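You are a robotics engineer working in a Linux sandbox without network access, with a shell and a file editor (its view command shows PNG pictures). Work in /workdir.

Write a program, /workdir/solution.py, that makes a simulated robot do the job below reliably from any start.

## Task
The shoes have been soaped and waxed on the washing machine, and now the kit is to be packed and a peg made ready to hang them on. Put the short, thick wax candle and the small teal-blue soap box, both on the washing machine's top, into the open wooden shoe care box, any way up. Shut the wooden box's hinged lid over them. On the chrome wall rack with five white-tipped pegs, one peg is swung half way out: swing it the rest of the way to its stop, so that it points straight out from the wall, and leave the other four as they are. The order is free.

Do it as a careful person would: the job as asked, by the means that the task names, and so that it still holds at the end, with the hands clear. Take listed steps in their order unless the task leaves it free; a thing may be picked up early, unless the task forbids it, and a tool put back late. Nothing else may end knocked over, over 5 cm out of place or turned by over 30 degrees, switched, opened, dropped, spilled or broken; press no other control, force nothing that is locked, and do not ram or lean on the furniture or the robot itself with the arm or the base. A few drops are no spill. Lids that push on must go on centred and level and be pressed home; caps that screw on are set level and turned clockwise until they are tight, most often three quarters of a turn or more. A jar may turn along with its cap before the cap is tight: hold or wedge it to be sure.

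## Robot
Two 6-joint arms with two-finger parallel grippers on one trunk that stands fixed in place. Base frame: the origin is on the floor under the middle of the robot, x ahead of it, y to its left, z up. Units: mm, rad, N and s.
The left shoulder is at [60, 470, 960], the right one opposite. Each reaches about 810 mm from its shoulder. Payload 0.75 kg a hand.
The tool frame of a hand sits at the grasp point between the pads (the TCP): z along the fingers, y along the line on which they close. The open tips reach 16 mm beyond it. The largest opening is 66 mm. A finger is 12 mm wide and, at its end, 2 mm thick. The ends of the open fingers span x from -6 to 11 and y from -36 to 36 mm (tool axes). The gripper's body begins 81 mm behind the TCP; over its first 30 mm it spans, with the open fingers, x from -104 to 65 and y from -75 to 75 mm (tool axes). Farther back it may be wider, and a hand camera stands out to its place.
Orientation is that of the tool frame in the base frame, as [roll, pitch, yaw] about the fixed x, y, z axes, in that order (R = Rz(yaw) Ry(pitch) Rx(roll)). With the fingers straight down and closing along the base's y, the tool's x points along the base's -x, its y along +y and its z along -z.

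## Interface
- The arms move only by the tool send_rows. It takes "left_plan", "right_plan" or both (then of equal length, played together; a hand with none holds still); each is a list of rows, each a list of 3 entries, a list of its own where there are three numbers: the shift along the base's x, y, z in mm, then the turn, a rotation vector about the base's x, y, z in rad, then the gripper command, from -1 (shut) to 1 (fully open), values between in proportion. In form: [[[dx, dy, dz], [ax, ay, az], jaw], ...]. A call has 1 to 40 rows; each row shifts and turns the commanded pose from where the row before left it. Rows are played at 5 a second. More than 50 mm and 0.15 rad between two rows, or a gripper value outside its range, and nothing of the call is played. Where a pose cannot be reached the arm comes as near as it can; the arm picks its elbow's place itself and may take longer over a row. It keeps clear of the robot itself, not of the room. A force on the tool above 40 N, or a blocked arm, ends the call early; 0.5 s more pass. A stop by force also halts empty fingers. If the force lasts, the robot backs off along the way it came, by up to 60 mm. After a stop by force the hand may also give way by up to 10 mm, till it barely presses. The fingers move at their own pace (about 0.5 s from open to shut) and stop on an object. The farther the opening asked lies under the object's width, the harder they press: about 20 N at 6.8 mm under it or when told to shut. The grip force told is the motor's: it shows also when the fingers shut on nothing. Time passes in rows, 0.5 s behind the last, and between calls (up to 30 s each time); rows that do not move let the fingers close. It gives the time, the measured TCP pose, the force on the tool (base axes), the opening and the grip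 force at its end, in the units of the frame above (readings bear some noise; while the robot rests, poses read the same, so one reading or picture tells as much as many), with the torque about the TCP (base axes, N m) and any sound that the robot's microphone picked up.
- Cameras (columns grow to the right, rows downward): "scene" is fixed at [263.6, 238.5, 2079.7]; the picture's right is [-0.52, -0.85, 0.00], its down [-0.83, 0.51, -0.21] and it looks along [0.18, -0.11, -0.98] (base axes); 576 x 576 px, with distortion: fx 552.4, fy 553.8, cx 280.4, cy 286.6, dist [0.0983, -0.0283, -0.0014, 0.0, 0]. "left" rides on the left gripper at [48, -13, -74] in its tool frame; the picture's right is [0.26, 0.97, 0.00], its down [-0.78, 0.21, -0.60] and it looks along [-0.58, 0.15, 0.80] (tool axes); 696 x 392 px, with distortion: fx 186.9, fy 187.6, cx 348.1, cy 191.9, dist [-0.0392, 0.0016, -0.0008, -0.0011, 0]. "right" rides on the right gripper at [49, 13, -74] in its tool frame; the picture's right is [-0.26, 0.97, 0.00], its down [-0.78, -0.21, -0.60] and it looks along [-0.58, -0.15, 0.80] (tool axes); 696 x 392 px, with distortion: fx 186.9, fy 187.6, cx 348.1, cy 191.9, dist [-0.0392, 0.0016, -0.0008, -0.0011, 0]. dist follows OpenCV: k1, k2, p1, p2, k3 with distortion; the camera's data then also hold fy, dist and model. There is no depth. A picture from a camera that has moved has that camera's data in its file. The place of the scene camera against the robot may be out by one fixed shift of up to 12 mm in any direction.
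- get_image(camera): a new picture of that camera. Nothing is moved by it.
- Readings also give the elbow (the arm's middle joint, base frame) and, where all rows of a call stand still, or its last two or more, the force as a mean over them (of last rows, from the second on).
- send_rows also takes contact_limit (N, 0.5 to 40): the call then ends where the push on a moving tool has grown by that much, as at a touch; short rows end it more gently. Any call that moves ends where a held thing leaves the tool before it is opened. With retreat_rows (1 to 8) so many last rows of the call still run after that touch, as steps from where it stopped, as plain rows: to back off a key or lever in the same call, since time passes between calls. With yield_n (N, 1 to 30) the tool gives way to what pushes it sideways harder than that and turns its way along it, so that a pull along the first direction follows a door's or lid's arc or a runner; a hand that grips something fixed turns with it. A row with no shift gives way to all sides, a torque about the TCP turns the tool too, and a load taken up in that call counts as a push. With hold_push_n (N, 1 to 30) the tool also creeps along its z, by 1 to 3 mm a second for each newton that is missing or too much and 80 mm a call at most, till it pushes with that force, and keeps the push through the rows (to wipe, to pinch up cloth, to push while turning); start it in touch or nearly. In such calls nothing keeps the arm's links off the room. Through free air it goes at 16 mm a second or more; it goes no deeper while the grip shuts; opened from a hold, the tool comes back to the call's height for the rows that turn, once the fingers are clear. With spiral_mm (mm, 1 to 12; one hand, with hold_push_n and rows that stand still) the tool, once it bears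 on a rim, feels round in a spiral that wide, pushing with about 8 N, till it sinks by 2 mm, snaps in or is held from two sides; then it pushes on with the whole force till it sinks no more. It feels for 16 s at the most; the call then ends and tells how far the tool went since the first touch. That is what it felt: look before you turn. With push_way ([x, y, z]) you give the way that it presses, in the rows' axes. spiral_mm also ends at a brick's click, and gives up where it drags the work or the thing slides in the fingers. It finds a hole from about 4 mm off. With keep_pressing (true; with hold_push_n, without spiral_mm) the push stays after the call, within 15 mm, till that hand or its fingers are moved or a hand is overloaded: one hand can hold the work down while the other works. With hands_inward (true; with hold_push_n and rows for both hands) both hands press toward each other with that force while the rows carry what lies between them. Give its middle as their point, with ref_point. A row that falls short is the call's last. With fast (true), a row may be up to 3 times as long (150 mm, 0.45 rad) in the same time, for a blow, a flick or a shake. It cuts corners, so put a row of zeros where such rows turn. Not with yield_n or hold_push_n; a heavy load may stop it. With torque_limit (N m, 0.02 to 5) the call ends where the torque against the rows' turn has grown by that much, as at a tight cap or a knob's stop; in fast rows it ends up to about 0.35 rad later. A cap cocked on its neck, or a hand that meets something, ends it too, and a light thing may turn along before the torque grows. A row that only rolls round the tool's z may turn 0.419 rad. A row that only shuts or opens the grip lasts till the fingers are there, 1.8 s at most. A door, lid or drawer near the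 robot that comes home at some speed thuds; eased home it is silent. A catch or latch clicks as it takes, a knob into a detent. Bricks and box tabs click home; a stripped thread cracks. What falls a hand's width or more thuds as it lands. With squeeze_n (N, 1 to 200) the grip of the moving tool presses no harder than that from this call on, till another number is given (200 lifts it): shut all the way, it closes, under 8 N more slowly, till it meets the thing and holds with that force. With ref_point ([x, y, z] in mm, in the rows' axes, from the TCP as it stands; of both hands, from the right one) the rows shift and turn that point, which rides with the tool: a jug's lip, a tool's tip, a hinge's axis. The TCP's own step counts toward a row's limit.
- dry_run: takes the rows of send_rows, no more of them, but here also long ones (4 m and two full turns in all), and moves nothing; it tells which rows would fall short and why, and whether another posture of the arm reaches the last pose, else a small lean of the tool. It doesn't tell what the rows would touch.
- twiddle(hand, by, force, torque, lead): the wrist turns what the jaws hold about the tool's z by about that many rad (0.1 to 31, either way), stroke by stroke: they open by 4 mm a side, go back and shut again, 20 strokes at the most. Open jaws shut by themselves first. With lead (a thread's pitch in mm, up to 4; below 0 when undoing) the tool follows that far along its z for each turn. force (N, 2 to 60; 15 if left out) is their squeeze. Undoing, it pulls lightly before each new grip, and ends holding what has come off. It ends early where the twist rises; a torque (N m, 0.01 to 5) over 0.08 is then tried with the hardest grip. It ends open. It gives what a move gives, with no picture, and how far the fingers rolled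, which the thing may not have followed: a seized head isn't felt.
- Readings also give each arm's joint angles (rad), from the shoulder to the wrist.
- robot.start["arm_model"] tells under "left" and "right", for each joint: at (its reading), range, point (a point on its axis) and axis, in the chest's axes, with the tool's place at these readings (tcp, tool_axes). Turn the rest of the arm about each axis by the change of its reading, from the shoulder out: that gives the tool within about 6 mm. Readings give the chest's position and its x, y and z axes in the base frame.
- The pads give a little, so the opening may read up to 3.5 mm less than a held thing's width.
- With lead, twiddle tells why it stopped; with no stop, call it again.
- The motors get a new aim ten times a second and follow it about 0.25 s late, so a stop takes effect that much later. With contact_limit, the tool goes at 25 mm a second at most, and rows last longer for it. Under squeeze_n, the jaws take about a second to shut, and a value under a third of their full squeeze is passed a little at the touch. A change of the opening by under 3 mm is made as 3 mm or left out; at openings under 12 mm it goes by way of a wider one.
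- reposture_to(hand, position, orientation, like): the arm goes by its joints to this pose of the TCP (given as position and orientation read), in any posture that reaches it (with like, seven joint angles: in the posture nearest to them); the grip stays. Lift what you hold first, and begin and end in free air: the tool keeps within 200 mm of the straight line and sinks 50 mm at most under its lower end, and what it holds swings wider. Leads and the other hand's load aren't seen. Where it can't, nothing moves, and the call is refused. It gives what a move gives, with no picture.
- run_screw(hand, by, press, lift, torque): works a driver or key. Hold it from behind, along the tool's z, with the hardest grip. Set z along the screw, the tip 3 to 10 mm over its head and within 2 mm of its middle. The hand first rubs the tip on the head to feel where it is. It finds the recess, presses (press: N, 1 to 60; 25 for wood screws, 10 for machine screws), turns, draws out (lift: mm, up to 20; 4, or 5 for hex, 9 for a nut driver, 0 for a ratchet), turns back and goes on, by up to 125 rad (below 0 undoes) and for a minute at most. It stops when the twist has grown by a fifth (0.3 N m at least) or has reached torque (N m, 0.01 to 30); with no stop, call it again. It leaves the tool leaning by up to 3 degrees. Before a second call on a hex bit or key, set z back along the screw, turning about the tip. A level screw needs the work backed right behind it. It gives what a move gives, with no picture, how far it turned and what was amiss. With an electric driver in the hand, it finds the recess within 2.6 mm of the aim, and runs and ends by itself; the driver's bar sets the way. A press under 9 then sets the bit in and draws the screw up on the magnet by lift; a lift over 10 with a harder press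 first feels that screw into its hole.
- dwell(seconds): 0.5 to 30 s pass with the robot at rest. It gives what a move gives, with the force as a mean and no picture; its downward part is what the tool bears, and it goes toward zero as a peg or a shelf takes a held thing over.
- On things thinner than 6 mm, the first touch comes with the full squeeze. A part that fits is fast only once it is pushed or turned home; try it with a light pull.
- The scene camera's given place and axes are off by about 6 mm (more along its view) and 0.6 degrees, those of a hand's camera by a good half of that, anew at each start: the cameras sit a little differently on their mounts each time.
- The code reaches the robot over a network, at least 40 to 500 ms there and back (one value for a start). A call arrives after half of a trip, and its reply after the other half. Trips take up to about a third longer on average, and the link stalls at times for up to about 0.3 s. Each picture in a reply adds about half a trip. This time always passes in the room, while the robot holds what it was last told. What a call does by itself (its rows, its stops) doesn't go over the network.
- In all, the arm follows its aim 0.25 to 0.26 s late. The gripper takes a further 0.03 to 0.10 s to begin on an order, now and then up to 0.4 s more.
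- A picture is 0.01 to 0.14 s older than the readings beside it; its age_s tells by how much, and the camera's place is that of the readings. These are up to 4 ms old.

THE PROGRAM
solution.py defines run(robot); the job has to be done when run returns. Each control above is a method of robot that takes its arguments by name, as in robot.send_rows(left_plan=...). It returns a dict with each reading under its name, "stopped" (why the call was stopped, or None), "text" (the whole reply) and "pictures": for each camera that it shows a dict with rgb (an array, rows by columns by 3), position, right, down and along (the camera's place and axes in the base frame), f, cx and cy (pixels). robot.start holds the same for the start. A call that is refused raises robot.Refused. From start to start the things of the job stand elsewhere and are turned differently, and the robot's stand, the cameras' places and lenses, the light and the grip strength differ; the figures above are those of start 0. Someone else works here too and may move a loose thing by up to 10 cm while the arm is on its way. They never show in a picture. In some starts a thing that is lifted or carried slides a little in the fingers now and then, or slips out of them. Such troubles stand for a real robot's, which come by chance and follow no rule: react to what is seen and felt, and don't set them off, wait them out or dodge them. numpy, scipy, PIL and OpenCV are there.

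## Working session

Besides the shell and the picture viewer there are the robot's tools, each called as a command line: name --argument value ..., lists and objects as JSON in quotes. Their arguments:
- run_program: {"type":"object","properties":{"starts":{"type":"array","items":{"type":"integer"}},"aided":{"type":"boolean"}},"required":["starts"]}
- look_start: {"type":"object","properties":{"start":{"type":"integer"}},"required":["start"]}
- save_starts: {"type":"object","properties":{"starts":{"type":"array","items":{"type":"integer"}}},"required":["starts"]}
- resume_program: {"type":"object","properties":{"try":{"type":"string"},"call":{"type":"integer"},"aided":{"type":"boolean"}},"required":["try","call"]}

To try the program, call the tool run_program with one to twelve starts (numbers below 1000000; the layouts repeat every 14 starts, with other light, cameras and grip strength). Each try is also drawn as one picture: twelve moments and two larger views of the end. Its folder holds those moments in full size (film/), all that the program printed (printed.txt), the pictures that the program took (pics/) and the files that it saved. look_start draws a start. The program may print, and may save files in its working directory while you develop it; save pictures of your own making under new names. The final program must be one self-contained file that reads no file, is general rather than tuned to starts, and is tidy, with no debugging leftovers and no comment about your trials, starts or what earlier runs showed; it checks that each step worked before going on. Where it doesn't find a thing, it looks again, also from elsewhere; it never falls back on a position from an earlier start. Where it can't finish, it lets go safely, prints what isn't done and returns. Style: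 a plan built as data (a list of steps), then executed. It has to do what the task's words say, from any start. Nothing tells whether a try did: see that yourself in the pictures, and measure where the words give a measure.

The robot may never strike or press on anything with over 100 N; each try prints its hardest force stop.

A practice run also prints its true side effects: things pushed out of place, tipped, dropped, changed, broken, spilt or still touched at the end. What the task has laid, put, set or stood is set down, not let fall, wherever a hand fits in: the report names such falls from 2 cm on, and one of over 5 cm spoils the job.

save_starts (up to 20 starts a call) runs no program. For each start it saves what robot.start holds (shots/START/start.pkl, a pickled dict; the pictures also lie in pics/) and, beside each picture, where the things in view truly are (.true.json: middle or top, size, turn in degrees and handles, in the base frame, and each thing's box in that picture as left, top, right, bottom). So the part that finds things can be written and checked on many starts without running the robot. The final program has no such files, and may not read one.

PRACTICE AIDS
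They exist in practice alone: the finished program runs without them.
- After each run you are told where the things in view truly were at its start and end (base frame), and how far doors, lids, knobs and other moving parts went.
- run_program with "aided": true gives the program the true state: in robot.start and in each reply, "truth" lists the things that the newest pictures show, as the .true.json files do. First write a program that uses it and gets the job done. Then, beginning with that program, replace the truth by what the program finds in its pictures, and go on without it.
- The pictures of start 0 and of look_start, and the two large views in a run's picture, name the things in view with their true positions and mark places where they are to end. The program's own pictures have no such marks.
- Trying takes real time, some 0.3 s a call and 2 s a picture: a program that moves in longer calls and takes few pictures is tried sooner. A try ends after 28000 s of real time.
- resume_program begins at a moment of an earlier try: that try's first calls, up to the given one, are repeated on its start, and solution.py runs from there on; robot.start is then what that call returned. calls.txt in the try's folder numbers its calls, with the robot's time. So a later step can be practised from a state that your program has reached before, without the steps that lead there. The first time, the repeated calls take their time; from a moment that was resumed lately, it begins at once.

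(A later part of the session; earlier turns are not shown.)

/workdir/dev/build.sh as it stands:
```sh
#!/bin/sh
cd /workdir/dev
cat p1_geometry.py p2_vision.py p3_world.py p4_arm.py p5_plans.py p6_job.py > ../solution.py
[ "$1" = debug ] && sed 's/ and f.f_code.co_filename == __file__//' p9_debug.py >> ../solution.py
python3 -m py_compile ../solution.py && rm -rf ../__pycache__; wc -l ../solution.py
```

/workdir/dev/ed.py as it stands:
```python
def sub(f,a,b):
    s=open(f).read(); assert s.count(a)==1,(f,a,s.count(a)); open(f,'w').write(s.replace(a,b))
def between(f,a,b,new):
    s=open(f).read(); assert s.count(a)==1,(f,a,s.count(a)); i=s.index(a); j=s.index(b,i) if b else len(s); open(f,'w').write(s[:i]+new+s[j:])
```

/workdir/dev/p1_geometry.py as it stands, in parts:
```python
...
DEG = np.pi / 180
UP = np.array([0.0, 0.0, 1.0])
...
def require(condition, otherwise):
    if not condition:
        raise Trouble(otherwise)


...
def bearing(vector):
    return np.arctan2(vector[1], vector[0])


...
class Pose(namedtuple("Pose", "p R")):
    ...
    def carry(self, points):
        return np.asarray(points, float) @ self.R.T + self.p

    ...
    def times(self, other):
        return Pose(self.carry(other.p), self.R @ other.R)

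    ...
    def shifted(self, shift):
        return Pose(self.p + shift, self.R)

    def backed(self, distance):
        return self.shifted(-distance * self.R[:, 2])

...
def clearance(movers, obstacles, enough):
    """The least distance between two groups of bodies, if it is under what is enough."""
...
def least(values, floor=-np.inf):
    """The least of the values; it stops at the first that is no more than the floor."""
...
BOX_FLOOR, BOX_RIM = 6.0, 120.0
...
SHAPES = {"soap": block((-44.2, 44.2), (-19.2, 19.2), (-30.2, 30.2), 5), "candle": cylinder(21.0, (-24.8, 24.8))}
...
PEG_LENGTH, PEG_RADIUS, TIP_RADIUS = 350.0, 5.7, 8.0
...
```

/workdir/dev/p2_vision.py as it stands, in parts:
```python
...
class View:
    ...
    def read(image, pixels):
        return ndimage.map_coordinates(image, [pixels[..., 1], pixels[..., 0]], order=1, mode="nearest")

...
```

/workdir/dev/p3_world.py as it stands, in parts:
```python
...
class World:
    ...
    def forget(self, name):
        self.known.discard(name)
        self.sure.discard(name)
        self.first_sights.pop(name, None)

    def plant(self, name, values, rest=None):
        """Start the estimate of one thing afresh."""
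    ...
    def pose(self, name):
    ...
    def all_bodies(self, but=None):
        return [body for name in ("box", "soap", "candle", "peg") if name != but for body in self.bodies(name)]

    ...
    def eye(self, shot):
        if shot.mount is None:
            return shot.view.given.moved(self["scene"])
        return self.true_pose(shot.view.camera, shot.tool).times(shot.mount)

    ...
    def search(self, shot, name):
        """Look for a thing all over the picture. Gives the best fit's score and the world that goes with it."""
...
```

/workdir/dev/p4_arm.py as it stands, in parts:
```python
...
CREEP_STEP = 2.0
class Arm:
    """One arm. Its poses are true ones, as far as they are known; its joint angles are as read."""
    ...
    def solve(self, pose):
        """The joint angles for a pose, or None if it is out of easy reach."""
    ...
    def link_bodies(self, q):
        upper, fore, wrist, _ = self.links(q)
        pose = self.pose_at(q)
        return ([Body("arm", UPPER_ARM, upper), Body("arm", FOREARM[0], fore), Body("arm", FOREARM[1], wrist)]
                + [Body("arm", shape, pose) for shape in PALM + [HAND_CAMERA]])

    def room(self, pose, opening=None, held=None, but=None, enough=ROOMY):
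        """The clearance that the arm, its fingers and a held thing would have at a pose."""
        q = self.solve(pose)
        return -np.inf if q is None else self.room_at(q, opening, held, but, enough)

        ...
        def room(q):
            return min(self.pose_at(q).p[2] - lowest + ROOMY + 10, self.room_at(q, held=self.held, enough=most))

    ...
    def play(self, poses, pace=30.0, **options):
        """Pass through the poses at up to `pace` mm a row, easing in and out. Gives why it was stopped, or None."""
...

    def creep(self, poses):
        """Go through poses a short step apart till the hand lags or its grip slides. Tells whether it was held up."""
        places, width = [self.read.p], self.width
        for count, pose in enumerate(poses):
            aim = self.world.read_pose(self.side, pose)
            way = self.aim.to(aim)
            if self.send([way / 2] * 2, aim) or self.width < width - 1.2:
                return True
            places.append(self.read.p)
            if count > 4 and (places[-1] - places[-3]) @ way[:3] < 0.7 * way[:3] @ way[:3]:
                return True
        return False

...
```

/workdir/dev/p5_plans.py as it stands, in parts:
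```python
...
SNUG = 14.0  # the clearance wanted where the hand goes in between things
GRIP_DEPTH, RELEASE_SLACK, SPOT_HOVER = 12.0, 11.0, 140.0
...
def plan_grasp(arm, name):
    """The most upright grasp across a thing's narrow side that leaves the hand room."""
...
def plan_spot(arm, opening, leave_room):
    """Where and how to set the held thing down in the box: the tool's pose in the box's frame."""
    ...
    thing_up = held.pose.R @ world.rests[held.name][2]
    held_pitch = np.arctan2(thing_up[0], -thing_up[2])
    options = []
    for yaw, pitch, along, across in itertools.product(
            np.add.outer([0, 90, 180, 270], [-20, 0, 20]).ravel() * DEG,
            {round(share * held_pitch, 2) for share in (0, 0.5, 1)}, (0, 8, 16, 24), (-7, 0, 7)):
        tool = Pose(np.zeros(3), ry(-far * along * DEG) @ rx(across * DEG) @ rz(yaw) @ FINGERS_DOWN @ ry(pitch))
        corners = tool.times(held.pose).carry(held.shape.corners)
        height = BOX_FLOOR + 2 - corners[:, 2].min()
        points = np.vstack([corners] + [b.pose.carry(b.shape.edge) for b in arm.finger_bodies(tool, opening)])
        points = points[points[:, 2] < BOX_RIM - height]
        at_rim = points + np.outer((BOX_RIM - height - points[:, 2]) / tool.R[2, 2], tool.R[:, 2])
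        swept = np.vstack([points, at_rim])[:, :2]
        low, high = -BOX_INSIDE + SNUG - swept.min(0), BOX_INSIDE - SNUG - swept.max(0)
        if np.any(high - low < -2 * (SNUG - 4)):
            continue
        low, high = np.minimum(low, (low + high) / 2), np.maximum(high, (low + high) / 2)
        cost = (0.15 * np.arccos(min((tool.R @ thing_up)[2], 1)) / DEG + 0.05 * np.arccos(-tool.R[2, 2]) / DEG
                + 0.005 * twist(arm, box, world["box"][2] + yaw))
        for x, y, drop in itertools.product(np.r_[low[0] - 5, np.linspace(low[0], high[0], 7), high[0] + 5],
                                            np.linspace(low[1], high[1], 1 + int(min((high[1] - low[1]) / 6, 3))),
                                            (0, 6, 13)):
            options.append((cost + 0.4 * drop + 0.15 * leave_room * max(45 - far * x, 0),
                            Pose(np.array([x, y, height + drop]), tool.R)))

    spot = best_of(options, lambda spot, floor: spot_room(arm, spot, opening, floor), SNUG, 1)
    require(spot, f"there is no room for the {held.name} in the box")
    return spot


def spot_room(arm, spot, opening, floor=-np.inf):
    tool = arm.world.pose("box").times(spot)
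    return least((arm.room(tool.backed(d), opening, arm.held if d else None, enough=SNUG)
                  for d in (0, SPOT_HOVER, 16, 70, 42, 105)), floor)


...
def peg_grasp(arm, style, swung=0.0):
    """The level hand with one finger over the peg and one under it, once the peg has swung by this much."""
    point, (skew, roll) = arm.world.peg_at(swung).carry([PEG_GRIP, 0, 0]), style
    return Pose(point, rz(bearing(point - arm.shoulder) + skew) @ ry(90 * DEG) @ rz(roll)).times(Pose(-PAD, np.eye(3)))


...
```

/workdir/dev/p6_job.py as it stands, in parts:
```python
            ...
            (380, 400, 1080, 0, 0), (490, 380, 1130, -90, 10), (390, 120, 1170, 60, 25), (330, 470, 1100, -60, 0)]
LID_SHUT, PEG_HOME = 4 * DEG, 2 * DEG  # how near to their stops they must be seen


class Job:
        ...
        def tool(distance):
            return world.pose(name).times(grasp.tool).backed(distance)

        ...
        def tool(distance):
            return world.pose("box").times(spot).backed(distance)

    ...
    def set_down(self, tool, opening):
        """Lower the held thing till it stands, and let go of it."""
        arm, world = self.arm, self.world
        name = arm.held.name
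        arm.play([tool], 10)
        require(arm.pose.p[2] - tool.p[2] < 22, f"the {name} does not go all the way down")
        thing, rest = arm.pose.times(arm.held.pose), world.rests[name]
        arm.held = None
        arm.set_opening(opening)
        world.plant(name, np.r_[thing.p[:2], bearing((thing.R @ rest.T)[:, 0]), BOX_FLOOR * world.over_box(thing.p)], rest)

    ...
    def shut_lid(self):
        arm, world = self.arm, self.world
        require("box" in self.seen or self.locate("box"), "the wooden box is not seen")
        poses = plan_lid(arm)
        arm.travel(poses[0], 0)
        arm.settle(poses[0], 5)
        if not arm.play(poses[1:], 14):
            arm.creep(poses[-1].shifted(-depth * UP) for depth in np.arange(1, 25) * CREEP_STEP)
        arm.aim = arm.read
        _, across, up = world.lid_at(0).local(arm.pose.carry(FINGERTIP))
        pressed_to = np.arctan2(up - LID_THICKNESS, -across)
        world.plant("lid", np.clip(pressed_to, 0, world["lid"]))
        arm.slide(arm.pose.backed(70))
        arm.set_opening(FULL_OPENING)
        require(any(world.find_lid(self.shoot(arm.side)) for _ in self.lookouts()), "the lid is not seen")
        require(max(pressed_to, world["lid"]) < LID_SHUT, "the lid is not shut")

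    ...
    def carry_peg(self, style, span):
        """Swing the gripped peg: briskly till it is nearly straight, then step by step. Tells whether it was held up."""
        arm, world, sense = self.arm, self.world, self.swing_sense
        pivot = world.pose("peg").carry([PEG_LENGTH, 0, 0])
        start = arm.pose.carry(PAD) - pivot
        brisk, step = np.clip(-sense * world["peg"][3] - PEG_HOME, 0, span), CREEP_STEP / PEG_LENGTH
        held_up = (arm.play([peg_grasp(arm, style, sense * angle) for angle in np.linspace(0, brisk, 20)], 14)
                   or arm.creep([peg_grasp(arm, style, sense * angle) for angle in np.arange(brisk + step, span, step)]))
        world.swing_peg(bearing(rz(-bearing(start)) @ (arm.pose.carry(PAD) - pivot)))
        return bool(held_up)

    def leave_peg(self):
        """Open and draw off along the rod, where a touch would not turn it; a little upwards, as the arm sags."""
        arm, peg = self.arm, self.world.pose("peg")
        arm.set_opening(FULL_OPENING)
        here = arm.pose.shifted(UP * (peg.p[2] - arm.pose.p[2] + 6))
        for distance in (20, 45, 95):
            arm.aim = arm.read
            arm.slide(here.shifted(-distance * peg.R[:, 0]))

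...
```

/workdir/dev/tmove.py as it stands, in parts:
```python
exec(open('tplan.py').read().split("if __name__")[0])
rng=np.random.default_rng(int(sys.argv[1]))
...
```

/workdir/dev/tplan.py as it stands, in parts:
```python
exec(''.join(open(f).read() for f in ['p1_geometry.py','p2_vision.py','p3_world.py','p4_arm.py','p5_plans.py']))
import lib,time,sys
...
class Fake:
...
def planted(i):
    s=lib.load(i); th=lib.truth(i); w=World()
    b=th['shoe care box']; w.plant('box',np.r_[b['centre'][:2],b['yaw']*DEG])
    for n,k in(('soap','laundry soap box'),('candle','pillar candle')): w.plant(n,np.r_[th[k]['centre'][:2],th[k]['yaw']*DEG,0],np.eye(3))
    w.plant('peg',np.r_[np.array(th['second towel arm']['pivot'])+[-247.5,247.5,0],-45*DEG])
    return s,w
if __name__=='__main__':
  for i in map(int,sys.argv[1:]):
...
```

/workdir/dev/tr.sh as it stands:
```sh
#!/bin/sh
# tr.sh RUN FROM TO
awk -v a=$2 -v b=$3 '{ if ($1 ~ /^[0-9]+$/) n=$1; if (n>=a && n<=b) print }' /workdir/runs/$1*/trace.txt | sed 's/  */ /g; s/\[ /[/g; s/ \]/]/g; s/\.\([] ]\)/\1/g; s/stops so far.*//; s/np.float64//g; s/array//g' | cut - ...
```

```bash
cd /workdir/dev; cat > tspot.py <<'EOF'
src=open('tplan.py').read().split("if __name__")[0]
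exec(src)
code=open('p5_plans.py').read()
for i in map(int,sys.argv[1:]):
    out=[]
    for drops in ('(0, 6, 13)','(0,)'):
        exec(code.replace('(0, 6, 13)',drops))
        s,w=planted(i); arm=Arm(Fake(s),w,'left')
        for name in('soap','candle'):
            g=plan_grasp(arm,name); arm.held=g.held; arm.width=42; w.forget(name)
            spot=plan_spot(arm,55,name=='soap'); sp=spot_room(arm,spot,55); tool=w.pose('box').times(spot)
            th=tool.times(arm.held.pose); low=th.carry(SHAPES[name].corners)[:,2].min()-856
            q=arm.solve(tool); bodies=arm.link_bodies(q); names=['up','fore','wrist','palm','rear','neck','cam']
            cl=[(clearance([b],[o],99),n,k) for b,n in zip(bodies,names) for k,o in enumerate(w.all_bodies())]
            c=min(cl)
            out.append(f'{name[0]} low{low:.0f} room{sp:.0f} tilt{np.arccos(th.R[2,2])/DEG:.0f} {c[1]}-{c[2]}:{c[0]:.0f}')
            w.plant(name,np.r_[th.p[:2],bearing(th.R[:,0]),6],np.eye(3)); arm.held=None
        out.append('||')
    print(i,' | '.join(out),flush=True)
EOF
(python3 tspot.py 0 1 2 3 4 5 6 > /tmp/m1.txt &  python3 tspot.py 7 8 9 10 11 12 13 > /tmp/m2.txt; wait); cat /tmp/m1.txt /tmp/m2.txt
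```

```text
0 s low2 room14 tilt0 cam-0:15 | c low8 room14 tilt10 palm-2:16 | || | s low2 room14 tilt0 cam-0:15 | c low2 room10 tilt10 palm-2:10 | ||
1 s low2 room14 tilt0 cam-0:15 | c low2 room12 tilt7 palm-2:12 | || | s low2 room14 tilt0 cam-0:15 | c low2 room12 tilt7 palm-2:12 | ||
2 s low2 room14 tilt0 cam-0:15 | c low8 room14 tilt10 palm-2:16 | || | s low2 room14 tilt0 cam-0:15 | c low2 room10 tilt10 palm-2:10 | ||
3 s low8 room13 tilt17 rear-1:13 | c low8 room14 tilt10 palm-3:16 | || | s low2 room11 tilt11 rear-1:11 | c low2 room10 tilt10 palm-3:10 | ||
4 s low2 room12 tilt38 cam-0:17 | c low2 room12 tilt7 palm-2:12 | || | s low2 room12 tilt38 cam-0:17 | c low2 room12 tilt7 palm-2:12 | ||
5 s low2 room14 tilt0 cam-0:15 | c low2 room13 tilt13 palm-2:13 | || | s low2 room14 tilt0 cam-0:15 | c low2 room13 tilt13 palm-2:13 | ||
6 s low2 room14 tilt13 cam-0:18 | c low2 room13 tilt7 rear-1:14 | || | s low2 room14 tilt13 cam-0:18 | c low2 room13 tilt7 rear-1:14 | ||
7 s low2 room14 tilt13 cam-0:18 | c low2 room13 tilt7 rear-1:14 | || | s low2 room14 tilt13 cam-0:18 | c low2 room13 tilt7 rear-1:14 | ||
8 s low2 room14 tilt11 cam-0:17 | c low2 room12 tilt30 palm-3:12 | || | s low2 room14 tilt11 cam-0:17 | c low2 room12 tilt30 palm-3:12 | ||
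9 s low2 room14 tilt0 cam-0:15 | c low8 room14 tilt10 palm-2:16 | || | s low2 room14 tilt0 cam-0:15 | c low2 room10 tilt10 palm-2:10 | ||
10 s low2 room14 tilt0 cam-0:15 | c low2 room12 tilt7 palm-2:12 | || | s low2 room14 tilt0 cam-0:15 | c low2 room12 tilt7 palm-2:12 | ||
11 s low2 room13 tilt20 cam-0:25 | c low8 room14 tilt17 rear-1:14 | || | s low2 room13 tilt20 cam-0:25 | c low2 room12 tilt20 palm-3:12 | ||
12 s low2 room14 tilt0 cam-0:15 | c low2 room12 tilt7 palm-2:12 | || | s low2 room14 tilt0 cam-0:15 | c low2 room12 tilt7 palm-2:12 | ||
13 s low2 room14 tilt0 cam-0:15 | c low2 room13 tilt13 palm-2:13 | || | s low2 room14 tilt0 cam-0:15 | c low2 room13 tilt13 palm-2:13 | ||
```

```bash
cd /workdir/dev; cat > /tmp/e2.py <<'EOF'
from ed import *
f='p4_arm.py'
sub(f,'''    def creep(self, poses):
        """Go through poses a short step apart till the hand lags or its grip slides. Tells whether it was held up."""
''','''    def creep(self, poses, run_in):
        """Go through poses a short step apart till the hand lags or its grip slides. Tells whether it was held up.

        The first `run_in` steps may be used up by the friction of the joints."""
''')
sub(f,'if count > 4 and','if count > run_in and')
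f='p5_plans.py'
sub(f,'height = BOX_FLOOR + 2 - corners','height = BOX_FLOOR - corners')
sub(f,'''                                            (0, 6, 13)):
            options.append((cost + 0.4 * drop''','''                                            (0, 6, 12)):
            options.append((cost + 1.2 * drop''')
sub(f,'''    return least((arm.room(tool.backed(d), opening, arm.held if d else None, enough=SNUG)
                  for d in (0, SPOT_HOVER, 16, 70, 42, 105)), floor)''','''    return least((arm.room(tool.backed(d), opening, arm.held if d else None, enough=SNUG)
                  for d in (0, SPOT_HOVER, 18, 70, 42, 105)), floor)''')
f='p6_job.py'
sub(f,'LID_SHUT, PEG_HOME = 4 * DEG, 2 * DEG','LID_SHUT, PEG_HOME = 4 * DEG, 1.2 * DEG')
sub(f,'''        arm.play([tool], 10)
        require(arm.pose.p[2] - tool.p[2] < 22,''','''        if not arm.play([tool.backed(16)], 10):
            arm.aim = arm.read
            arm.play([tool.backed(-2)], 5, contact_limit=TOUCH)
        require(arm.pose.p[2] - tool.p[2] < 22,''')
sub(f,'''# how near to their stops they must be seen
''','''# how near to their stops they must be seen
TOUCH = 10.0  # the growth of force, in N, that counts as a touch
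''')
sub(f,'''arm.creep(poses[-1].shifted(-depth * UP) for depth in np.arange(1, 25) * CREEP_STEP)''','''arm.creep([poses[-1].shifted(-depth * UP) for depth in np.arange(1, 25) * CREEP_STEP], 4)''')
sub(f,'''        brisk, step = np.clip(-sense * world["peg"][3] - PEG_HOME, 0, span), CREEP_STEP / PEG_LENGTH
        held_up = (arm.play([peg_grasp(arm, style, sense * angle) for angle in np.linspace(0, brisk, 20)], 14)
                   or arm.creep([peg_grasp(arm, style, sense * angle) for angle in np.arange(brisk + step, span, step)]))
''','''        brisk, step = np.clip(-sense * world["peg"][3] - 2 * DEG, 0, span), CREEP_STEP / PEG_LENGTH

        def arc(angles):
            return [peg_grasp(arm, style, sense * angle) for angle in angles]

        held_up = arm.play(arc(np.linspace(0, brisk, 20)), 14) or arm.creep(arc(np.arange(brisk + step, span, step)), 8)
''')
sub(f,'arm.pose.p[2] + 6))','arm.pose.p[2] + 12))')
EOF
PYTHONPATH=. python3 /tmp/e2.py && ./build.sh debug
cat > sum.py <<'EOF'
import sys,re,glob
for d in sorted(sum((glob.glob(f'/workdir/runs/{a}*') for a in sys.argv[1:]),[])):
    o=[];z=None;lid=None
    for l in open(d+'/trace.txt'):
        m=re.search(r'(set_opening<pick|set_down<stow|creep<shut_lid|creep<carry_peg) \d+ \[(.*?)\] lag \[(.*?)\].*F \[(.*?)\] w (\S+) ?(.*)',l)
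        if m:
            p=list(map(float,m[2].split())); lag=list(map(float,m[3].split())); F=list(map(float,m[4].split()))
            if 'pick' in m[1]: z=p[2]
            elif 'stow' in m[1]: o.append(f'[{p[2]-z-6:.0f} lag{lag[2]:.0f} F{F[2]:.0f}{" STOP" if "stopped" in m[6] else ""}]')
            elif 'lid' in m[1]: lid=f'lidF{F[2]:.0f}'
        m=re.search(r'find_lid \((\w+), np.float64\((.*?)\)',l)
        if m: o.append(f'{lid} {m[2]}')
        m=re.search(r'measure_peg \((\w+).*\), np.float64\((.*?)\), .*, (\S+)\)',l)
        if m and m[3]!='45.0': o.append(f'peg {m[1][0]} {m[2]}/{m[3]}')
        if 'TROUBLE' in l: o.append(l.strip())
        if re.search('thud|click|crack',l): o.append('SOUND@'+l.split()[0])
        if 'stopped' in l and 'set_down' not in l: o.append('stop@'+' '.join(l.split()[0:4:3]))
    print(d.split('/')[-1],*o)
EOF
```

```text
1557 ../solution.py
```

run_program --starts '[45,49,50,51,52,53,58,59]' --aided true

```text
start 45: the program ran to its end; ended at 239 s after 144 calls; force stops 0; side effects: none; picture: runs/012_start45/film.png
truly, at the start (base frame, mm): pillar candle middle [304.0, 297.0, 875.0], turned 128.0 degrees; shoe care box middle [456.0, 153.0, 910.0], turned -7.0 degrees; laundry soap box middle [506.0, 289.0, 880.0], turned -11.0 degrees; shoe care box lid middle [467.0, 247.0, 1046.0], turned to 100.0 degrees (shut 0.0, open 100.0); second towel arm middle [704.0, 6.0, 1165.0], turned to 45.0 degrees (shut 0.0, open 95.0); floor rag middle [420.0, 499.0, 862.0], its own corners [[423.0, 526.0, 853.0], [490.0, 408.0, 853.0], [287.0, 513.0, 855.0], [466.0, 619.0, 856.0]], 55% lying open; water heater knob middle [630.0, -360.0, 1230.0], turned to 0.0 degrees (shut 0.0, open 130.0); washing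 machine program dial middle [256.0, 385.0, 776.0], turned to 0.0 degrees (shut 0.0, open 315.0); washing machine soap drawer middle [347.0, 566.0, 770.0], slid to 0.0 (shut 0.0, open 200.0)
truly, at the end (base frame, mm): shoe care box middle [456.0, 153.0, 910.0], turned -7.0 degrees; shoe care box lid middle [456.0, 152.0, 974.0], turned to -0.0 degrees (shut 0.0, open 100.0); second towel arm middle [661.0, -113.0, 1165.0], turned to 95.0 degrees (shut 0.0, open 95.0); floor rag middle [420.0, 499.0, 862.0], its own corners [[423.0, 526.0, 853.0], [490.0, 408.0, 853.0], [287.0, 513.0, 855.0], [466.0, 619.0, 856.0]], 55% lying open; water heater knob middle [630.0, -360.0, 1230.0], turned to 0.0 degrees (shut 0.0, open 130.0); washing machine program dial middle [256.0, 385.0, 776.0], turned to 0.0 degrees (shut 0.0, open 315.0)
truly, parts that move: shoe care box lid turns from 0 (shut) to 100 (open) degrees: 100 at the start, -0 to 100 on the way, -0 at the end; second towel arm turns from 0 (shut) to 95 (open) degrees: 45 at the start, 45 to 95 on the way, 95 at the end; water heater knob turns from 0 (shut) to 130 (open) degrees: 0 at the start, 0 to 0 on the way, 0 at the end; washing machine program dial turns from 0 (shut) to 315 (open) degrees: 0 at the start, 0 to 0 on the way, 0 at the end; washing machine soap drawer slides from 0 (shut) to 200 (open) mm: 0 at the start, 0 to 0 on the way, 0 at the end; washing machine power button slides from 0 (shut) to 2 (open) mm: -0 at the start, -0 to -0 on the way, -0 at the end; washing machine start button slides from 0 (shut) to 2 (open) mm: -0 at the start, -0 to -0 on the way, -0 at the end; lowest towel arm turns from 0 (shut) to 95 (open) degrees: 0 at the start, 0 to 0 on the way, 0 at the end
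All done.

start 49: the program ran to its end; ended at 195 s after 113 calls; force stops 0; side effects: none; picture: runs/012_start49/film.png
truly, at the start (base frame, mm): pillar candle middle [387.0, 312.0, 875.0], turned -107.0 degrees; shoe care box middle [420.0, 135.0, 910.0], turned -180.0 degrees; laundry soap box middle [477.0, 282.0, 880.0], turned 98.0 degrees; shoe care box lid middle [420.0, 40.0, 1046.0], turned to 100.0 degrees (shut 0.0, open 100.0); second towel arm middle [704.0, 6.0, 1165.0], turned to 45.0 degrees (shut 0.0, open 95.0); floor rag middle [420.0, 499.0, 862.0], its own corners [[423.0, 526.0, 853.0], [490.0, 408.0, 853.0], [287.0, 513.0, 855.0], [466.0, 619.0, 856.0]], 55% lying open; washing machine program dial middle [256.0, 385.0, 776.0], turned to 0.0 degrees (shut 0.0, open 315.0); washing machine soap drawer middle [347.0, 566.0, 770.0], slid to 0.0 (shut 0.0, open 200.0)
truly, at the end (base frame, mm): shoe care box middle [420.0, 135.0, 910.0], turned -180.0 degrees; shoe care box lid middle [420.0, 136.0, 974.0], turned to -0.0 degrees (shut 0.0, open 100.0); second towel arm middle [661.0, -113.0, 1165.0], turned to 95.0 degrees (shut 0.0, open 95.0); floor rag middle [420.0, 499.0, 862.0], its own corners [[423.0, 526.0, 853.0], [490.0, 408.0, 853.0], [287.0, 513.0, 855.0], [466.0, 619.0, 856.0]], 55% lying open; water heater knob middle [630.0, -360.0, 1230.0], turned to 0.0 degrees (shut 0.0, open 130.0); washing machine program dial middle [256.0, 385.0, 776.0], turned to 0.0 degrees (shut 0.0, open 315.0); washing machine soap drawer middle [347.0, 566.0, 770.0], slid to 0.0 (shut 0.0, open 200.0)
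truly, parts that move: shoe care box lid turns from 0 (shut) to 100 (open) degrees: 100 at the start, -0 to 100 on the way, -0 at the end; second towel arm turns from 0 (shut) to 95 (open) degrees: 45 at the start, 45 to 95 on the way, 95 at the end; washing machine program dial turns from 0 (shut) to 315 (open) degrees: 0 at the start, 0 to 0 on the way, 0 at the end; washing machine soap drawer slides from 0 (shut) to 200 (open) mm: 0 at the start, 0 to 0 on the way, 0 at the end; lowest towel arm turns from 0 (shut) to 95 (open) degrees: 0 at the start, 0 to 0 on the way, 0 at the end; middle towel arm turns from 0 (shut) to 95 (open) degrees: 0 at the start, 0 to 0 on the way, 0 at the end; fourth towel arm turns from 0 (shut) to 95 (open) degrees: 0 at the start, 0 to 0 on the way, 0 at the end; top towel arm turns from 0 (shut) to 95 (open) degrees: 0 at the start, 0 to 0 on the way, 0 at the end
All done.

start 50: the program ran to its end; ended at 187 s after 114 calls; force stops 1, the hardest at 40 N; side effects: none; picture: runs/012_start50/film.png
truly, at the start (base frame, mm): pillar candle middle [322.0, 374.0, 875.0], turned -180.0 degrees; shoe care box middle [423.0, 229.0, 910.0], turned -16.0 degrees; laundry soap box middle [410.0, 375.0, 880.0], turned 0.0 degrees; shoe care box lid middle [449.0, 320.0, 1046.0], turned to 100.0 degrees (shut 0.0, open 100.0); second towel arm middle [704.0, 56.0, 1165.0], turned to 45.0 degrees (shut 0.0, open 95.0); floor rag middle [420.0, 549.0, 862.0], its own corners [[423.0, 576.0, 853.0], [490.0, 458.0, 853.0], [287.0, 563.0, 855.0], [466.0, 669.0, 856.0]], 55% lying open; water heater knob middle [630.0, -310.0, 1230.0], turned to 0.0 degrees (shut 0.0, open 130.0); washing machine program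 dial middle [256.0, 435.0, 776.0], turned to 0.0 degrees (shut 0.0, open 315.0); washing machine soap drawer middle [347.0, 616.0, 770.0], slid to 0.0 (shut 0.0, open 200.0)
truly, at the end (base frame, mm): shoe care box middle [423.0, 229.0, 910.0], turned -16.0 degrees; shoe care box lid middle [423.0, 228.0, 974.0], turned to -0.0 degrees (shut 0.0, open 100.0); second towel arm middle [661.0, -63.0, 1165.0], turned to 95.0 degrees (shut 0.0, open 95.0); floor rag middle [420.0, 549.0, 862.0], its own corners [[423.0, 576.0, 853.0], [490.0, 458.0, 853.0], [287.0, 563.0, 855.0], [466.0, 669.0, 856.0]], 55% lying open; water heater knob middle [630.0, -310.0, 1230.0], turned to 0.0 degrees (shut 0.0, open 130.0); washing machine program dial middle [256.0, 435.0, 776.0], turned to 0.0 degrees (shut 0.0, open 315.0)
truly, parts that move: shoe care box lid turns from 0 (shut) to 100 (open) degrees: 100 at the start, -0 to 100 on the way, -0 at the end; second towel arm turns from 0 (shut) to 95 (open) degrees: 45 at the start, 45 to 95 on the way, 95 at the end; water heater knob turns from 0 (shut) to 130 (open) degrees: 0 at the start, 0 to 0 on the way, 0 at the end; washing machine program dial turns from 0 (shut) to 315 (open) degrees: 0 at the start, 0 to 0 on the way, 0 at the end; washing machine soap drawer slides from 0 (shut) to 200 (open) mm: 0 at the start, 0 to 0 on the way, 0 at the end; washing machine start button slides from 0 (shut) to 2 (open) mm: -0 at the start, -0 to -0 on the way, -0 at the end; lowest towel arm turns from 0 (shut) to 95 (open) degrees: 0 at the start, 0 to 0 on the way, 0 at the end; middle towel arm turns from 0 (shut) to 95 (open) degrees: 0 at the start, 0 to 0 on the way, 0 at the end
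All done.

start 51: the program ran to its end; ended at 197 s after 129 calls; force stops 1, the hardest at 40 N; side effects: none; picture: runs/012_start51/film.png
truly, at the start (base frame, mm): pillar candle middle [319.0, 322.0, 875.0], turned 22.0 degrees; shoe care box middle [420.0, 186.0, 910.0], turned -180.0 degrees; laundry soap box middle [430.0, 362.0, 880.0], turned -155.0 degrees; shoe care box lid middle [420.0, 91.0, 1046.0], turned to 100.0 degrees (shut 0.0, open 100.0); second towel arm middle [704.0, 56.0, 1165.0], turned to 45.0 degrees (shut 0.0, open 95.0); floor rag middle [420.0, 549.0, 862.0], its own corners [[423.0, 576.0, 853.0], [490.0, 458.0, 853.0], [287.0, 563.0, 855.0], [466.0, 669.0, 856.0]], 55% lying open; washing machine program dial middle [256.0, 435.0, 776.0], turned to 0.0 degrees (shut 0.0, open 315.0); washing machine soap drawer middle [347.0, 616.0, 770.0], slid to 0.0 (shut 0.0, open 200.0)
truly, at the end (base frame, mm): shoe care box middle [420.0, 186.0, 910.0], turned -180.0 degrees; shoe care box lid middle [420.0, 187.0, 974.0], turned to -0.0 degrees (shut 0.0, open 100.0); second towel arm middle [661.0, -63.0, 1165.0], turned to 95.0 degrees (shut 0.0, open 95.0); floor rag middle [420.0, 549.0, 862.0], its own corners [[423.0, 576.0, 853.0], [490.0, 458.0, 853.0], [287.0, 563.0, 855.0], [466.0, 669.0, 856.0]], 55% lying open; water heater knob middle [630.0, -310.0, 1230.0], turned to 0.0 degrees (shut 0.0, open 130.0); washing machine program dial middle [256.0, 435.0, 776.0], turned to 0.0 degrees (shut 0.0, open 315.0); washing machine soap drawer middle [347.0, 616.0, 770.0], slid to 0.0 (shut 0.0, open 200.0)
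truly, parts that move: shoe care box lid turns from 0 (shut) to 100 (open) degrees: 100 at the start, -0 to 100 on the way, -0 at the end; second towel arm turns from 0 (shut) to 95 (open) degrees: 45 at the start, 44.9 to 95 on the way, 95 at the end; washing machine program dial turns from 0 (shut) to 315 (open) degrees: 0 at the start, 0 to 0 on the way, 0 at the end; washing machine soap drawer slides from 0 (shut) to 200 (open) mm: 0 at the start, 0 to 0 on the way, 0 at the end; washing machine start button slides from 0 (shut) to 2 (open) mm: -0 at the start, -0 to -0 on the way, -0 at the end; lowest towel arm turns from 0 (shut) to 95 (open) degrees: 0 at the start, 0 to 0 on the way, 0 at the end; middle towel arm turns from 0 (shut) to 95 (open) degrees: 0 at the start, 0 to 0 on the way, 0 at the end; fourth towel arm turns from 0 (shut) to 95 (open) degrees: 0 at the start, 0 to 0 on the way, 0 at the end
Trouble: the soap is no longer under the hand.
  at call 12
All done.

start 52: the program ran to its end; ended at 170 s after 116 calls; force stops 0; side effects: none; picture: runs/012_start52/film.png
truly, at the start (base frame, mm): pillar candle middle [324.0, 343.0, 875.0], turned 166.0 degrees; shoe care box middle [392.0, 153.0, 910.0], turned -177.0 degrees; laundry soap box middle [474.0, 282.0, 880.0], turned -13.0 degrees; shoe care box lid middle [397.0, 59.0, 1046.0], turned to 100.0 degrees (shut 0.0, open 100.0); second towel arm middle [704.0, 6.0, 1165.0], turned to 45.0 degrees (shut 0.0, open 95.0); floor rag middle [420.0, 499.0, 862.0], its own corners [[423.0, 526.0, 853.0], [490.0, 408.0, 853.0], [287.0, 513.0, 855.0], [466.0, 619.0, 856.0]], 55% lying open; water heater knob middle [630.0, -360.0, 1230.0], turned to 0.0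 degrees (shut 0.0, open 130.0); washing machine program dial middle [256.0, 385.0, 776.0], turned to 0.0 degrees (shut 0.0, open 315.0); washing machine soap drawer middle [347.0, 566.0, 770.0], slid to 0.0 (shut 0.0, open 200.0)
truly, at the end (base frame, mm): shoe care box middle [392.0, 153.0, 910.0], turned -177.0 degrees; shoe care box lid middle [392.0, 154.0, 974.0], turned to -0.0 degrees (shut 0.0, open 100.0); second towel arm middle [661.0, -112.0, 1165.0], turned to 94.6 degrees (shut 0.0, open 95.0); floor rag middle [420.0, 499.0, 862.0], its own corners [[423.0, 526.0, 853.0], [490.0, 408.0, 853.0], [287.0, 513.0, 855.0], [466.0, 619.0, 856.0]], 55% lying open; water heater knob middle [630.0, -360.0, 1230.0], turned to 0.0 degrees (shut 0.0, open 130.0); washing machine program dial middle [256.0, 385.0, 776.0], turned to 0.0 degrees (shut 0.0, open 315.0)
truly, parts that move: shoe care box lid turns from 0 (shut) to 100 (open) degrees: 100 at the start, -0 to 100 on the way, -0 at the end; second towel arm turns from 0 (shut) to 95 (open) degrees: 45 at the start, 45 to 94.6 on the way, 94.6 at the end; water heater knob turns from 0 (shut) to 130 (open) degrees: 0 at the start, 0 to 0 on the way, 0 at the end; washing machine program dial turns from 0 (shut) to 315 (open) degrees: 0 at the start, 0 to 0 on the way, 0 at the end; washing machine soap drawer slides from 0 (shut) to 200 (open) mm: 0 at the start, 0 to 0 on the way, 0 at the end; washing machine start button slides from 0 (shut) to 2 (open) mm: -0 at the start, -0 to -0 on the way, -0 at the end; lowest towel arm turns from 0 (shut) to 95 (open) degrees: 0 at the start, 0 to 0 on the way, 0 at the end; middle towel arm turns from 0 (shut) to 95 (open) degrees: 0 at the start, 0 to 0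 on the way, 0 at the end
All done.

start 53: the program ran to its end; ended at 196 s after 118 calls; force stops 0; side effects: none; picture: runs/012_start53/film.png
truly, at the start (base frame, mm): pillar candle middle [342.0, 358.0, 875.0], turned -106.0 degrees; shoe care box middle [406.0, 225.0, 910.0], turned -3.0 degrees; laundry soap box middle [477.0, 387.0, 880.0], turned -24.0 degrees; shoe care box lid middle [412.0, 319.0, 1046.0], turned to 100.0 degrees (shut 0.0, open 100.0); second towel arm middle [704.0, 56.0, 1165.0], turned to 45.0 degrees (shut 0.0, open 95.0); floor rag middle [420.0, 549.0, 862.0], its own corners [[423.0, 576.0, 853.0], [490.0, 458.0, 853.0], [287.0, 563.0, 855.0], [466.0, 669.0, 856.0]], 55% lying open; spark button middle [640.0, -440.0, 1230.0], slid to -0.0 (shut 0.0, open 3.0); washing machine program dial middle [256.0, 435.0, 776.0], turned to 0.0 degrees (shut 0.0, open 315.0); washing machine soap drawer middle [347.0, 616.0, 770.0], slid to 0.0 (shut 0.0, open 200.0)
truly, at the end (base frame, mm): shoe care box middle [406.0, 225.0, 910.0], turned -3.0 degrees; shoe care box lid middle [406.0, 224.0, 974.0], turned to -0.0 degrees (shut 0.0, open 100.0); second towel arm middle [661.0, -63.0, 1165.0], turned to 95.0 degrees (shut 0.0, open 95.0); spark button middle [640.0, -440.0, 1230.0], slid to -0.0 (shut 0.0, open 3.0); floor rag middle [420.0, 549.0, 862.0], its own corners [[423.0, 576.0, 853.0], [490.0, 458.0, 853.0], [287.0, 563.0, 855.0], [466.0, 669.0, 856.0]], 55% lying open; water heater knob middle [630.0, -310.0, 1230.0], turned to 0.0 degrees (shut 0.0, open 130.0); washing machine program dial middle [256.0, 435.0, 776.0], turned to 0.0 degrees (shut 0.0, open 315.0); washing machine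 soap drawer middle [347.0, 616.0, 770.0], slid to 0.0 (shut 0.0, open 200.0)
truly, parts that move: shoe care box lid turns from 0 (shut) to 100 (open) degrees: 100 at the start, -0 to 100 on the way, -0 at the end; second towel arm turns from 0 (shut) to 95 (open) degrees: 45 at the start, 45 to 95 on the way, 95 at the end; spark button slides from 0 (shut) to 3 (open) mm: -0 at the start, -0 to -0 on the way, -0 at the end; washing machine program dial turns from 0 (shut) to 315 (open) degrees: 0 at the start, 0 to 0 on the way, 0 at the end; washing machine soap drawer slides from 0 (shut) to 200 (open) mm: 0 at the start, 0 to 0 on the way, 0 at the end; lowest towel arm turns from 0 (shut) to 95 (open) degrees: 0 at the start, 0 to 0 on the way, 0 at the end; middle towel arm turns from 0 (shut) to 95 (open) degrees: 0 at the start, 0 to 0 on the way, 0 at the end; fourth towel arm turns from 0 (shut) to 95 (open) degrees: 0 at the start, 0 to 0 on the way, 0 at the end
All done.

start 58: the program ran to its end; ended at 191 s after 126 calls; force stops 0; side effects: none; picture: runs/012_start58/film.png
truly, at the start (base frame, mm): pillar candle middle [408.0, 277.0, 875.0], turned -21.0 degrees; shoe care box middle [420.0, 140.0, 910.0], turned 180.0 degrees; laundry soap box middle [561.0, 295.0, 880.0], turned 106.0 degrees; shoe care box lid middle [420.0, 45.0, 1046.0], turned to 100.0 degrees (shut 0.0, open 100.0); second towel arm middle [704.0, 6.0, 1165.0], turned to 45.0 degrees (shut 0.0, open 95.0); floor rag middle [420.0, 499.0, 862.0], its own corners [[423.0, 526.0, 853.0], [490.0, 408.0, 853.0], [287.0, 513.0, 855.0], [466.0, 619.0, 856.0]], 55% lying open; spark button middle [640.0, -490.0, 1230.0], slid to -0.0 (shut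 0.0, open 3.0); water heater knob middle [630.0, -360.0, 1230.0], turned to 0.0 degrees (shut 0.0, open 130.0); washing machine program dial middle [256.0, 385.0, 776.0], turned to 0.0 degrees (shut 0.0, open 315.0); washing machine soap drawer middle [347.0, 566.0, 770.0], slid to 0.0 (shut 0.0, open 200.0)
truly, at the end (base frame, mm): shoe care box middle [420.0, 140.0, 910.0], turned -180.0 degrees; shoe care box lid middle [420.0, 141.0, 974.0], turned to -0.0 degrees (shut 0.0, open 100.0); second towel arm middle [661.0, -113.0, 1165.0], turned to 95.0 degrees (shut 0.0, open 95.0); floor rag middle [420.0, 499.0, 862.0], its own corners [[423.0, 526.0, 853.0], [490.0, 408.0, 853.0], [287.0, 513.0, 855.0], [466.0, 619.0, 856.0]], 55% lying open; spark button middle [640.0, -490.0, 1230.0], slid to -0.0 (shut 0.0, open 3.0); water heater knob middle [630.0, -360.0, 1230.0], turned to 0.0 degrees (shut 0.0, open 130.0); washing machine program dial middle [256.0, 385.0, 776.0], turned to 0.0 degrees (shut 0.0, open 315.0); washing machine soap drawer middle [347.0, 566.0, 770.0], slid to 0.0 (shut 0.0, open 200.0)
truly, parts that move: shoe care box lid turns from 0 (shut) to 100 (open) degrees: 100 at the start, -0 to 100 on the way, -0 at the end; second towel arm turns from 0 (shut) to 95 (open) degrees: 45 at the start, 44.9 to 95 on the way, 95 at the end; spark button slides from 0 (shut) to 3 (open) mm: -0 at the start, -0 to -0 on the way, -0 at the end; water heater knob turns from 0 (shut) to 130 (open) degrees: 0 at the start, 0 to 0 on the way, 0 at the end; washing machine program dial turns from 0 (shut) to 315 (open) degrees: 0 at the start, 0 to 0 on the way, 0 at the end; washing machine soap drawer slides from 0 (shut) to 200 (open) mm: 0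 at the start, 0 to 0 on the way, 0 at the end; lowest towel arm turns from 0 (shut) to 95 (open) degrees: 0 at the start, 0 to 0 on the way, 0 at the end; middle towel arm turns from 0 (shut) to 95 (open) degrees: 0 at the start, 0 to 0 on the way, 0 at the end
All done.

start 59: the program ran to its end; ended at 260 s after 166 calls; force stops 0; side effects: none; picture: runs/012_start59/film.png
truly, at the start (base frame, mm): pillar candle middle [304.0, 297.0, 875.0], turned 128.0 degrees; shoe care box middle [456.0, 153.0, 910.0], turned -7.0 degrees; laundry soap box middle [506.0, 289.0, 880.0], turned -11.0 degrees; shoe care box lid middle [467.0, 247.0, 1046.0], turned to 100.0 degrees (shut 0.0, open 100.0); second towel arm middle [704.0, 6.0, 1165.0], turned to 45.0 degrees (shut 0.0, open 95.0); floor rag middle [420.0, 499.0, 862.0], its own corners [[423.0, 526.0, 853.0], [490.0, 408.0, 853.0], [287.0, 513.0, 855.0], [466.0, 619.0, 856.0]], 55% lying open; water heater knob middle [630.0, -360.0, 1230.0], turned to 0.0 degrees (shut 0.0, open 130.0); washing machine program dial middle [256.0, 385.0, 776.0], turned to 0.0 degrees (shut 0.0, open 315.0); washing machine soap drawer middle [347.0, 566.0, 770.0], slid to 0.0 (shut 0.0, open 200.0)
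truly, at the end (base frame, mm): shoe care box middle [456.0, 153.0, 910.0], turned -7.0 degrees; shoe care box lid middle [456.0, 152.0, 974.0], turned to -0.0 degrees (shut 0.0, open 100.0); second towel arm middle [661.0, -113.0, 1165.0], turned to 95.0 degrees (shut 0.0, open 95.0); floor rag middle [420.0, 499.0, 862.0], its own corners [[423.0, 526.0, 853.0], [490.0, 408.0, 853.0], [287.0, 513.0, 855.0], [466.0, 619.0, 856.0]], 55% lying open; water heater knob middle [630.0, -360.0, 1230.0], turned to 0.0 degrees (shut 0.0, open 130.0); washing machine program dial middle [256.0, 385.0, 776.0], turned to 0.0 degrees (shut 0.0, open 315.0)
truly, parts that move: shoe care box lid turns from 0 (shut) to 100 (open) degrees: 100 at the start, -0 to 100 on the way, -0 at the end; second towel arm turns from 0 (shut) to 95 (open) degrees: 45 at the start, 45 to 95 on the way, 95 at the end; water heater knob turns from 0 (shut) to 130 (open) degrees: 0 at the start, 0 to 0 on the way, 0 at the end; washing machine program dial turns from 0 (shut) to 315 (open) degrees: 0 at the start, 0 to 0 on the way, 0 at the end; washing machine soap drawer slides from 0 (shut) to 200 (open) mm: 0 at the start, 0 to 0 on the way, 0 at the end; washing machine power button slides from 0 (shut) to 2 (open) mm: -0 at the start, -0 to -0 on the way, -0 at the end; washing machine start button slides from 0 (shut) to 2 (open) mm: -0 at the start, -0 to -0 on the way, -0 at the end; lowest towel arm turns from 0 (shut) to 95 (open) degrees: 0 at the start, 0 to 0 on the way, 0 at the end
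Trouble: the thing slipped out of the fingers.
  at call 44
All done.
```

```bash
cd /workdir/dev; python3 sum.py 012
```

```text
012_start45 [31 lag10 F0] [17 lag13 F1] [23 lag6 F6] [3 lag5 F-2 STOP] lidF19 0.5 peg T 1.3/91.7 peg T 4.2/95.0
012_start49 [21 lag7 F-0] [11 lag14 F2] [25 lag6 F5] [7 lag6 F-3 STOP] lidF19 0.1 peg T 4.5/95.0
012_start50 [28 lag6 F5] [10 lag5 F9] [25 lag2 F7] [7 lag3 F10] lidF25 -3.5 stop@108 creep<carry_peg peg T 5.2/95.0
012_start51 TROUBLE in pack ('soap',) [35 lag5 F5] [15 lag2 F-4 STOP] [29 lag10 F5] [6 lag5 F13] lidF18 1.4 stop@123 creep<carry_peg peg T 5.5/95.0
012_start52 [19 lag4 F5] [4 lag8 F-5 STOP] [25 lag4 F6] [4 lag1 F9] lidF17 1.0 peg T 4.8/94.6
012_start53 [41 lag12 F4] [13 lag3 F7] [29 lag3 F6] [12 lag4 F-2 STOP] lidF15 0.7 peg T 4.7/95.0
012_start58 [22 lag2 F4] [2 lag-0 F7] [27 lag4 F4] [7 lag2 F8] lidF17 1.0 peg T 3.7/93.3 peg T 5.5/95.0
012_start59 [31 lag11 F4] [13 lag11 F4] stop@44 pick<pack TROUBLE in pack ('candle',) [18 lag-0 F5] [3 lag3 F3 STOP] lidF17 0.9 peg T 1.7/91.9 peg T 4.7/95.0
```

```bash
cd /workdir/dev; ./tr.sh 012_start59 20 31 | cut -c1-150; ./tr.sh 012_start59 40 48 | cut -c1-150; echo; ./tr.sh 012_start49 19 30 | cut -c1-150; echo;  ./tr.sh 012_start51 8 16 | cut -c1-150; ./tr.sh 012_start51 26 36 | cut -c1-250
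```

```text
20 t34 l settle<stow 3 [457 133 1048] lag [1.5 0.3 -0.7] [-0.4 -0.2 0.9] F [3 -2 2] w 40.9 
21 t36 l stow<pack 7 [467 143 941] lag [-4.2 -0.6 -9.1] [0.7 1 -0.3] F [11 -11 3] w 40.9 
22 t36 l settle<stow 2 [468 145 942] lag [-2.6 1.5 -8.8] [0.6 0.9 -0.1] F [3 -4 -4] w 40.9 
23 t38 l settle<stow 2 [472 144 947] lag [0.9 0.5 -3.1] [0.3 0 0.1] F [-4 4 -9] w 40.9 
24 t38 l settle<stow 1 [472 144 948] lag [1.2 0.3 -2.3] [0.2 -0.2 0] F [4 -5 -6] w 40.9 
25 t40 l set_down<stow 5 [476 144 938] lag [1.7 -2.1 10.7] [-0.8 -0.9 -0] F [11 -11 4] w 40.9 
26 t42 l set_down<stow 8 [477 148 920] lag [-0.1 0.2 11.1] [-1.2 -0.9 -0.1] F [3 -3 4] w 40.9 
27 t44 l set_opening<set_down 2 [477 149 920] lag [0.1 1 11.2] [-1 -0.9 0.1] F [-13 12 -3] w 55.0 
28 t46 l stow<pack 10 [459 134 1059] lag [3.4 0.8 9.8] [-1.1 -0.9 0.4] F [-19 20 -13] w 55.0 
29 LOOK left top850 lid100 box+0.95[-2.1 1.7] soap+0.95[-2.1 0.8] candle-0.00[-4.5 0.9] cpu7
30 t48 l set_opening<travel 2 [459 133 1059] lag [2.4 0.1 5.4] [-0.4 -0.5 0.3] F [-11 11 -6] w 66.0 
31 t54 l travel<pick 25 [314 339 1118] lag [2.9 -1.6 4.3] [1.9 2.7 -0.8] F [13 -5 8] w 66.0 
40 t64 l settle<pick 2 [305 304 927] lag [-1.7 1 -2.3] [-0.3 0.1 -0.1] F [-6 3 1] w 66.0 
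41 t65 l pick<pack 6 [304 296 891] lag [-0.6 -0.4 1.5] [0 0.1 0] F [2 0 8] w 66.0 
42 LOOK left top851 lid100 box-0.32[-3.2 0.2] soap-0.00[-2.6 0.5] candle+0.83[-0.2 -3.6] cpu8
43 t67 l set_opening<pick 2 [304 296 891] lag [-0.4 -0.2 0.3] [0 0.1 0.1] F [-4 3 4] w 42.5 
44 t70 l pick<pack 8 [305 310 955] lag [-3.2 -1 -13.3] [0.9 1.8 -0.1] F [-2 2 -1] w 0.0 stopped in row 8 (left hand): the held thing left the tool; th
TROUBLE in pack ('candle',)
45 t71 l set_opening<recover 2 [305 310 955] lag [0.1 0.1 0] [0 0 -0.1] F [-3 2 -2] w 16.1 
46 t75 l withdraw<recover 13 [313 323 1153] lag [0.2 -2.4 -1.3] [0.1 -0.4 -0.2] F [-11 2 -11] w 16.1 
47 LOOK left top851 lid100 box+0.84[-1.8 -2.6] soap-0.52[-2.4 0.1] candle-0.93[-1 -2.5] cpu8
48 LOOK scene top852 lid100 box+0.92[-2.1 -2.2] soap+0.80[-3.1 -1.6] candle-0.81[-1.8 -3.5] cpu9

19 t33 l pick<pack 8 [536 315 955] lag [-0.6 1.5 -23.3] [0.3 2.4 -0.1] F [-5 1 -10] w 39.6 
20 t38 l travel<stow 14 [456 147 1047] lag [2.1 0.9 4.5] [0.4 -0.2 -0.1] F [-20 18 -13] w 39.6 
21 LOOK scene top848 lid99 box+0.89[-1.5 -0.7] candle+0.76[-1.5 -1.3] cpu6
22 LOOK left top848 lid99 box+0.84[1.5 -2.2] candle-0.00[0.2 -2.3] cpu6
23 t40 l settle<stow 2 [458 143 1039] lag [1.7 -1 -2.8] [-0.1 0.1 -0.2] F [10 -7 6] w 39.6 
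24 t42 l stow<pack 7 [455 146 926] lag [-1.9 2 -16] [1.2 1.1 0.2] F [20 -16 -1] w 39.6 
25 t44 l settle<stow 3 [455 144 935] lag [-1.7 0.5 -6.8] [0.4 0.4 -0.1] F [-0 -2 -11] w 39.6 
26 t45 l settle<stow 2 [456 142 943] lag [-0.2 -1.4 0.7] [-0.1 0.2 -0.1] F [3 -4 -10] w 39.6 
27 t47 l set_down<stow 5 [456 143 925] lag [-0 -0.9 6.9] [-0.6 -0.7 -0.2] F [19 -16 -0] w 39.6 
28 t49 l set_down<stow 7 [457 142 915] lag [0.6 -1.5 14.4] [-1 -1.3 0.1] F [7 -8 2] w 39.6 
29 t50 l set_opening<set_down 2 [457 143 914] lag [0.7 -1.1 14.2] [-1 -1.3 0.1] F [9 -7 3] w 52.6 
30 t53 l stow<pack 10 [460 141 1062] lag [3.3 -2.8 19.3] [-1.5 -1.9 0.3] F [-22 17 -14] w 52.6 

8 t12 l travel<pick 11 [427 366 988] lag [-5.2 1.4 9.9] [0.3 -1.4 -0.6] F [1 -1 7] w 66.0 
9 LOOK left top849 lid100 box-0.00[1.5 0.7] soap+0.94[-2.1 -0.3] candle-0.00[1.6 0.6] cpu4
10 t13 l settle<pick 2 [431 366 976] lag [-0.9 2.3 -2.6] [0.3 0.1 0.5] F [-5 2 3] w 66.0 
11 t15 l pick<pack 4 [433 364 939] lag [1.4 0.2 0.3] [-0 -0 0.1] F [3 -0 7] w 66.0 
12 LOOK left top849 lid100 box-0.00[1.5 0.7] soap-0.00[-59.1 49.7] candle-0.00[1.6 0.6] cpu5
TROUBLE in pack ('soap',)
13 t17 l travel<pick 3 [430 364 958] lag [-1.4 0.7 -20.3] [0.7 2.3 0.2] F [0 0 -9] w 66.0 
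14 LOOK left top849 lid100 box-0.00[1.5 0.7] soap-0.00[-59.1 49.7] candle-0.00[1.6 0.6] cpu5
15 LOOK scene top849 lid100 box+0.89[2.9 1.3] soap-0.93[1.9 1.2] candle+0.73[1.2 -1.4] cpu6
16 t21 l travel<lookouts 11 [329 347 1213] lag [9.4 -2.8 -1.9] [-0.4 1.5 -0.1] F [2 0 -10] w 66.0 
26 t32 l settle<pick 1 [488 318 897] lag [-1 -0.2 0.5] [0 -0.5 -0] F [23 -3 -1] w 66.0 
27 LOOK left top850 lid100 box-0.00[1.2 -0.5] soap+0.95[-0.5 1.2] candle-0.00[0 -2.1] cpu6
28 t34 l set_opening<pick 2 [487 317 898] lag [-1.1 -0.6 1] [-0.2 -0.2 -0.1] F [8 -0 0] w 41.3 
29 t37 l pick<pack 8 [520 344 976] lag [0.4 -1.8 11.6] [-0.1 -1.8 -0] F [-28 3 -8] w 40.8 
30 t46 l travel<stow 38 [460 196 1066] lag [1.9 0 10] [1.4 2.1 -0.8] F [-3 2 1] w 39.8 
31 LOOK scene top850 lid100 box+0.88[1.8 0.1] candle+0.72[0.1 -2.4] cpu7
32 LOOK left top850 lid100 box+0.91[0.5 1.4] candle-0.00[-0.6 -1.6] cpu8
33 t48 l settle<stow 2 [460 196 1036] lag [3.1 -2.1 -20.7] [1.7 2 -0.5] F [21 -14 4] w 39.8 
34 t49 l settle<stow 3 [457 197 1056] lag [-0.5 -1.3 -0.9] [0 -0 0.1] F [12 -9 -1] w 39.8 
35 t51 l stow<pack 7 [468 189 980] lag [-3 2.8 21.8] [-1.4 -2.4 0.3] F [2 -1 5] w 39.8 
36 t52 l settle<stow 3 [468 186 954] lag [-2.8 0.6 -4.4] [0.2 0.4 -0.1] F [-16 11 -6] w 39.8 
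```

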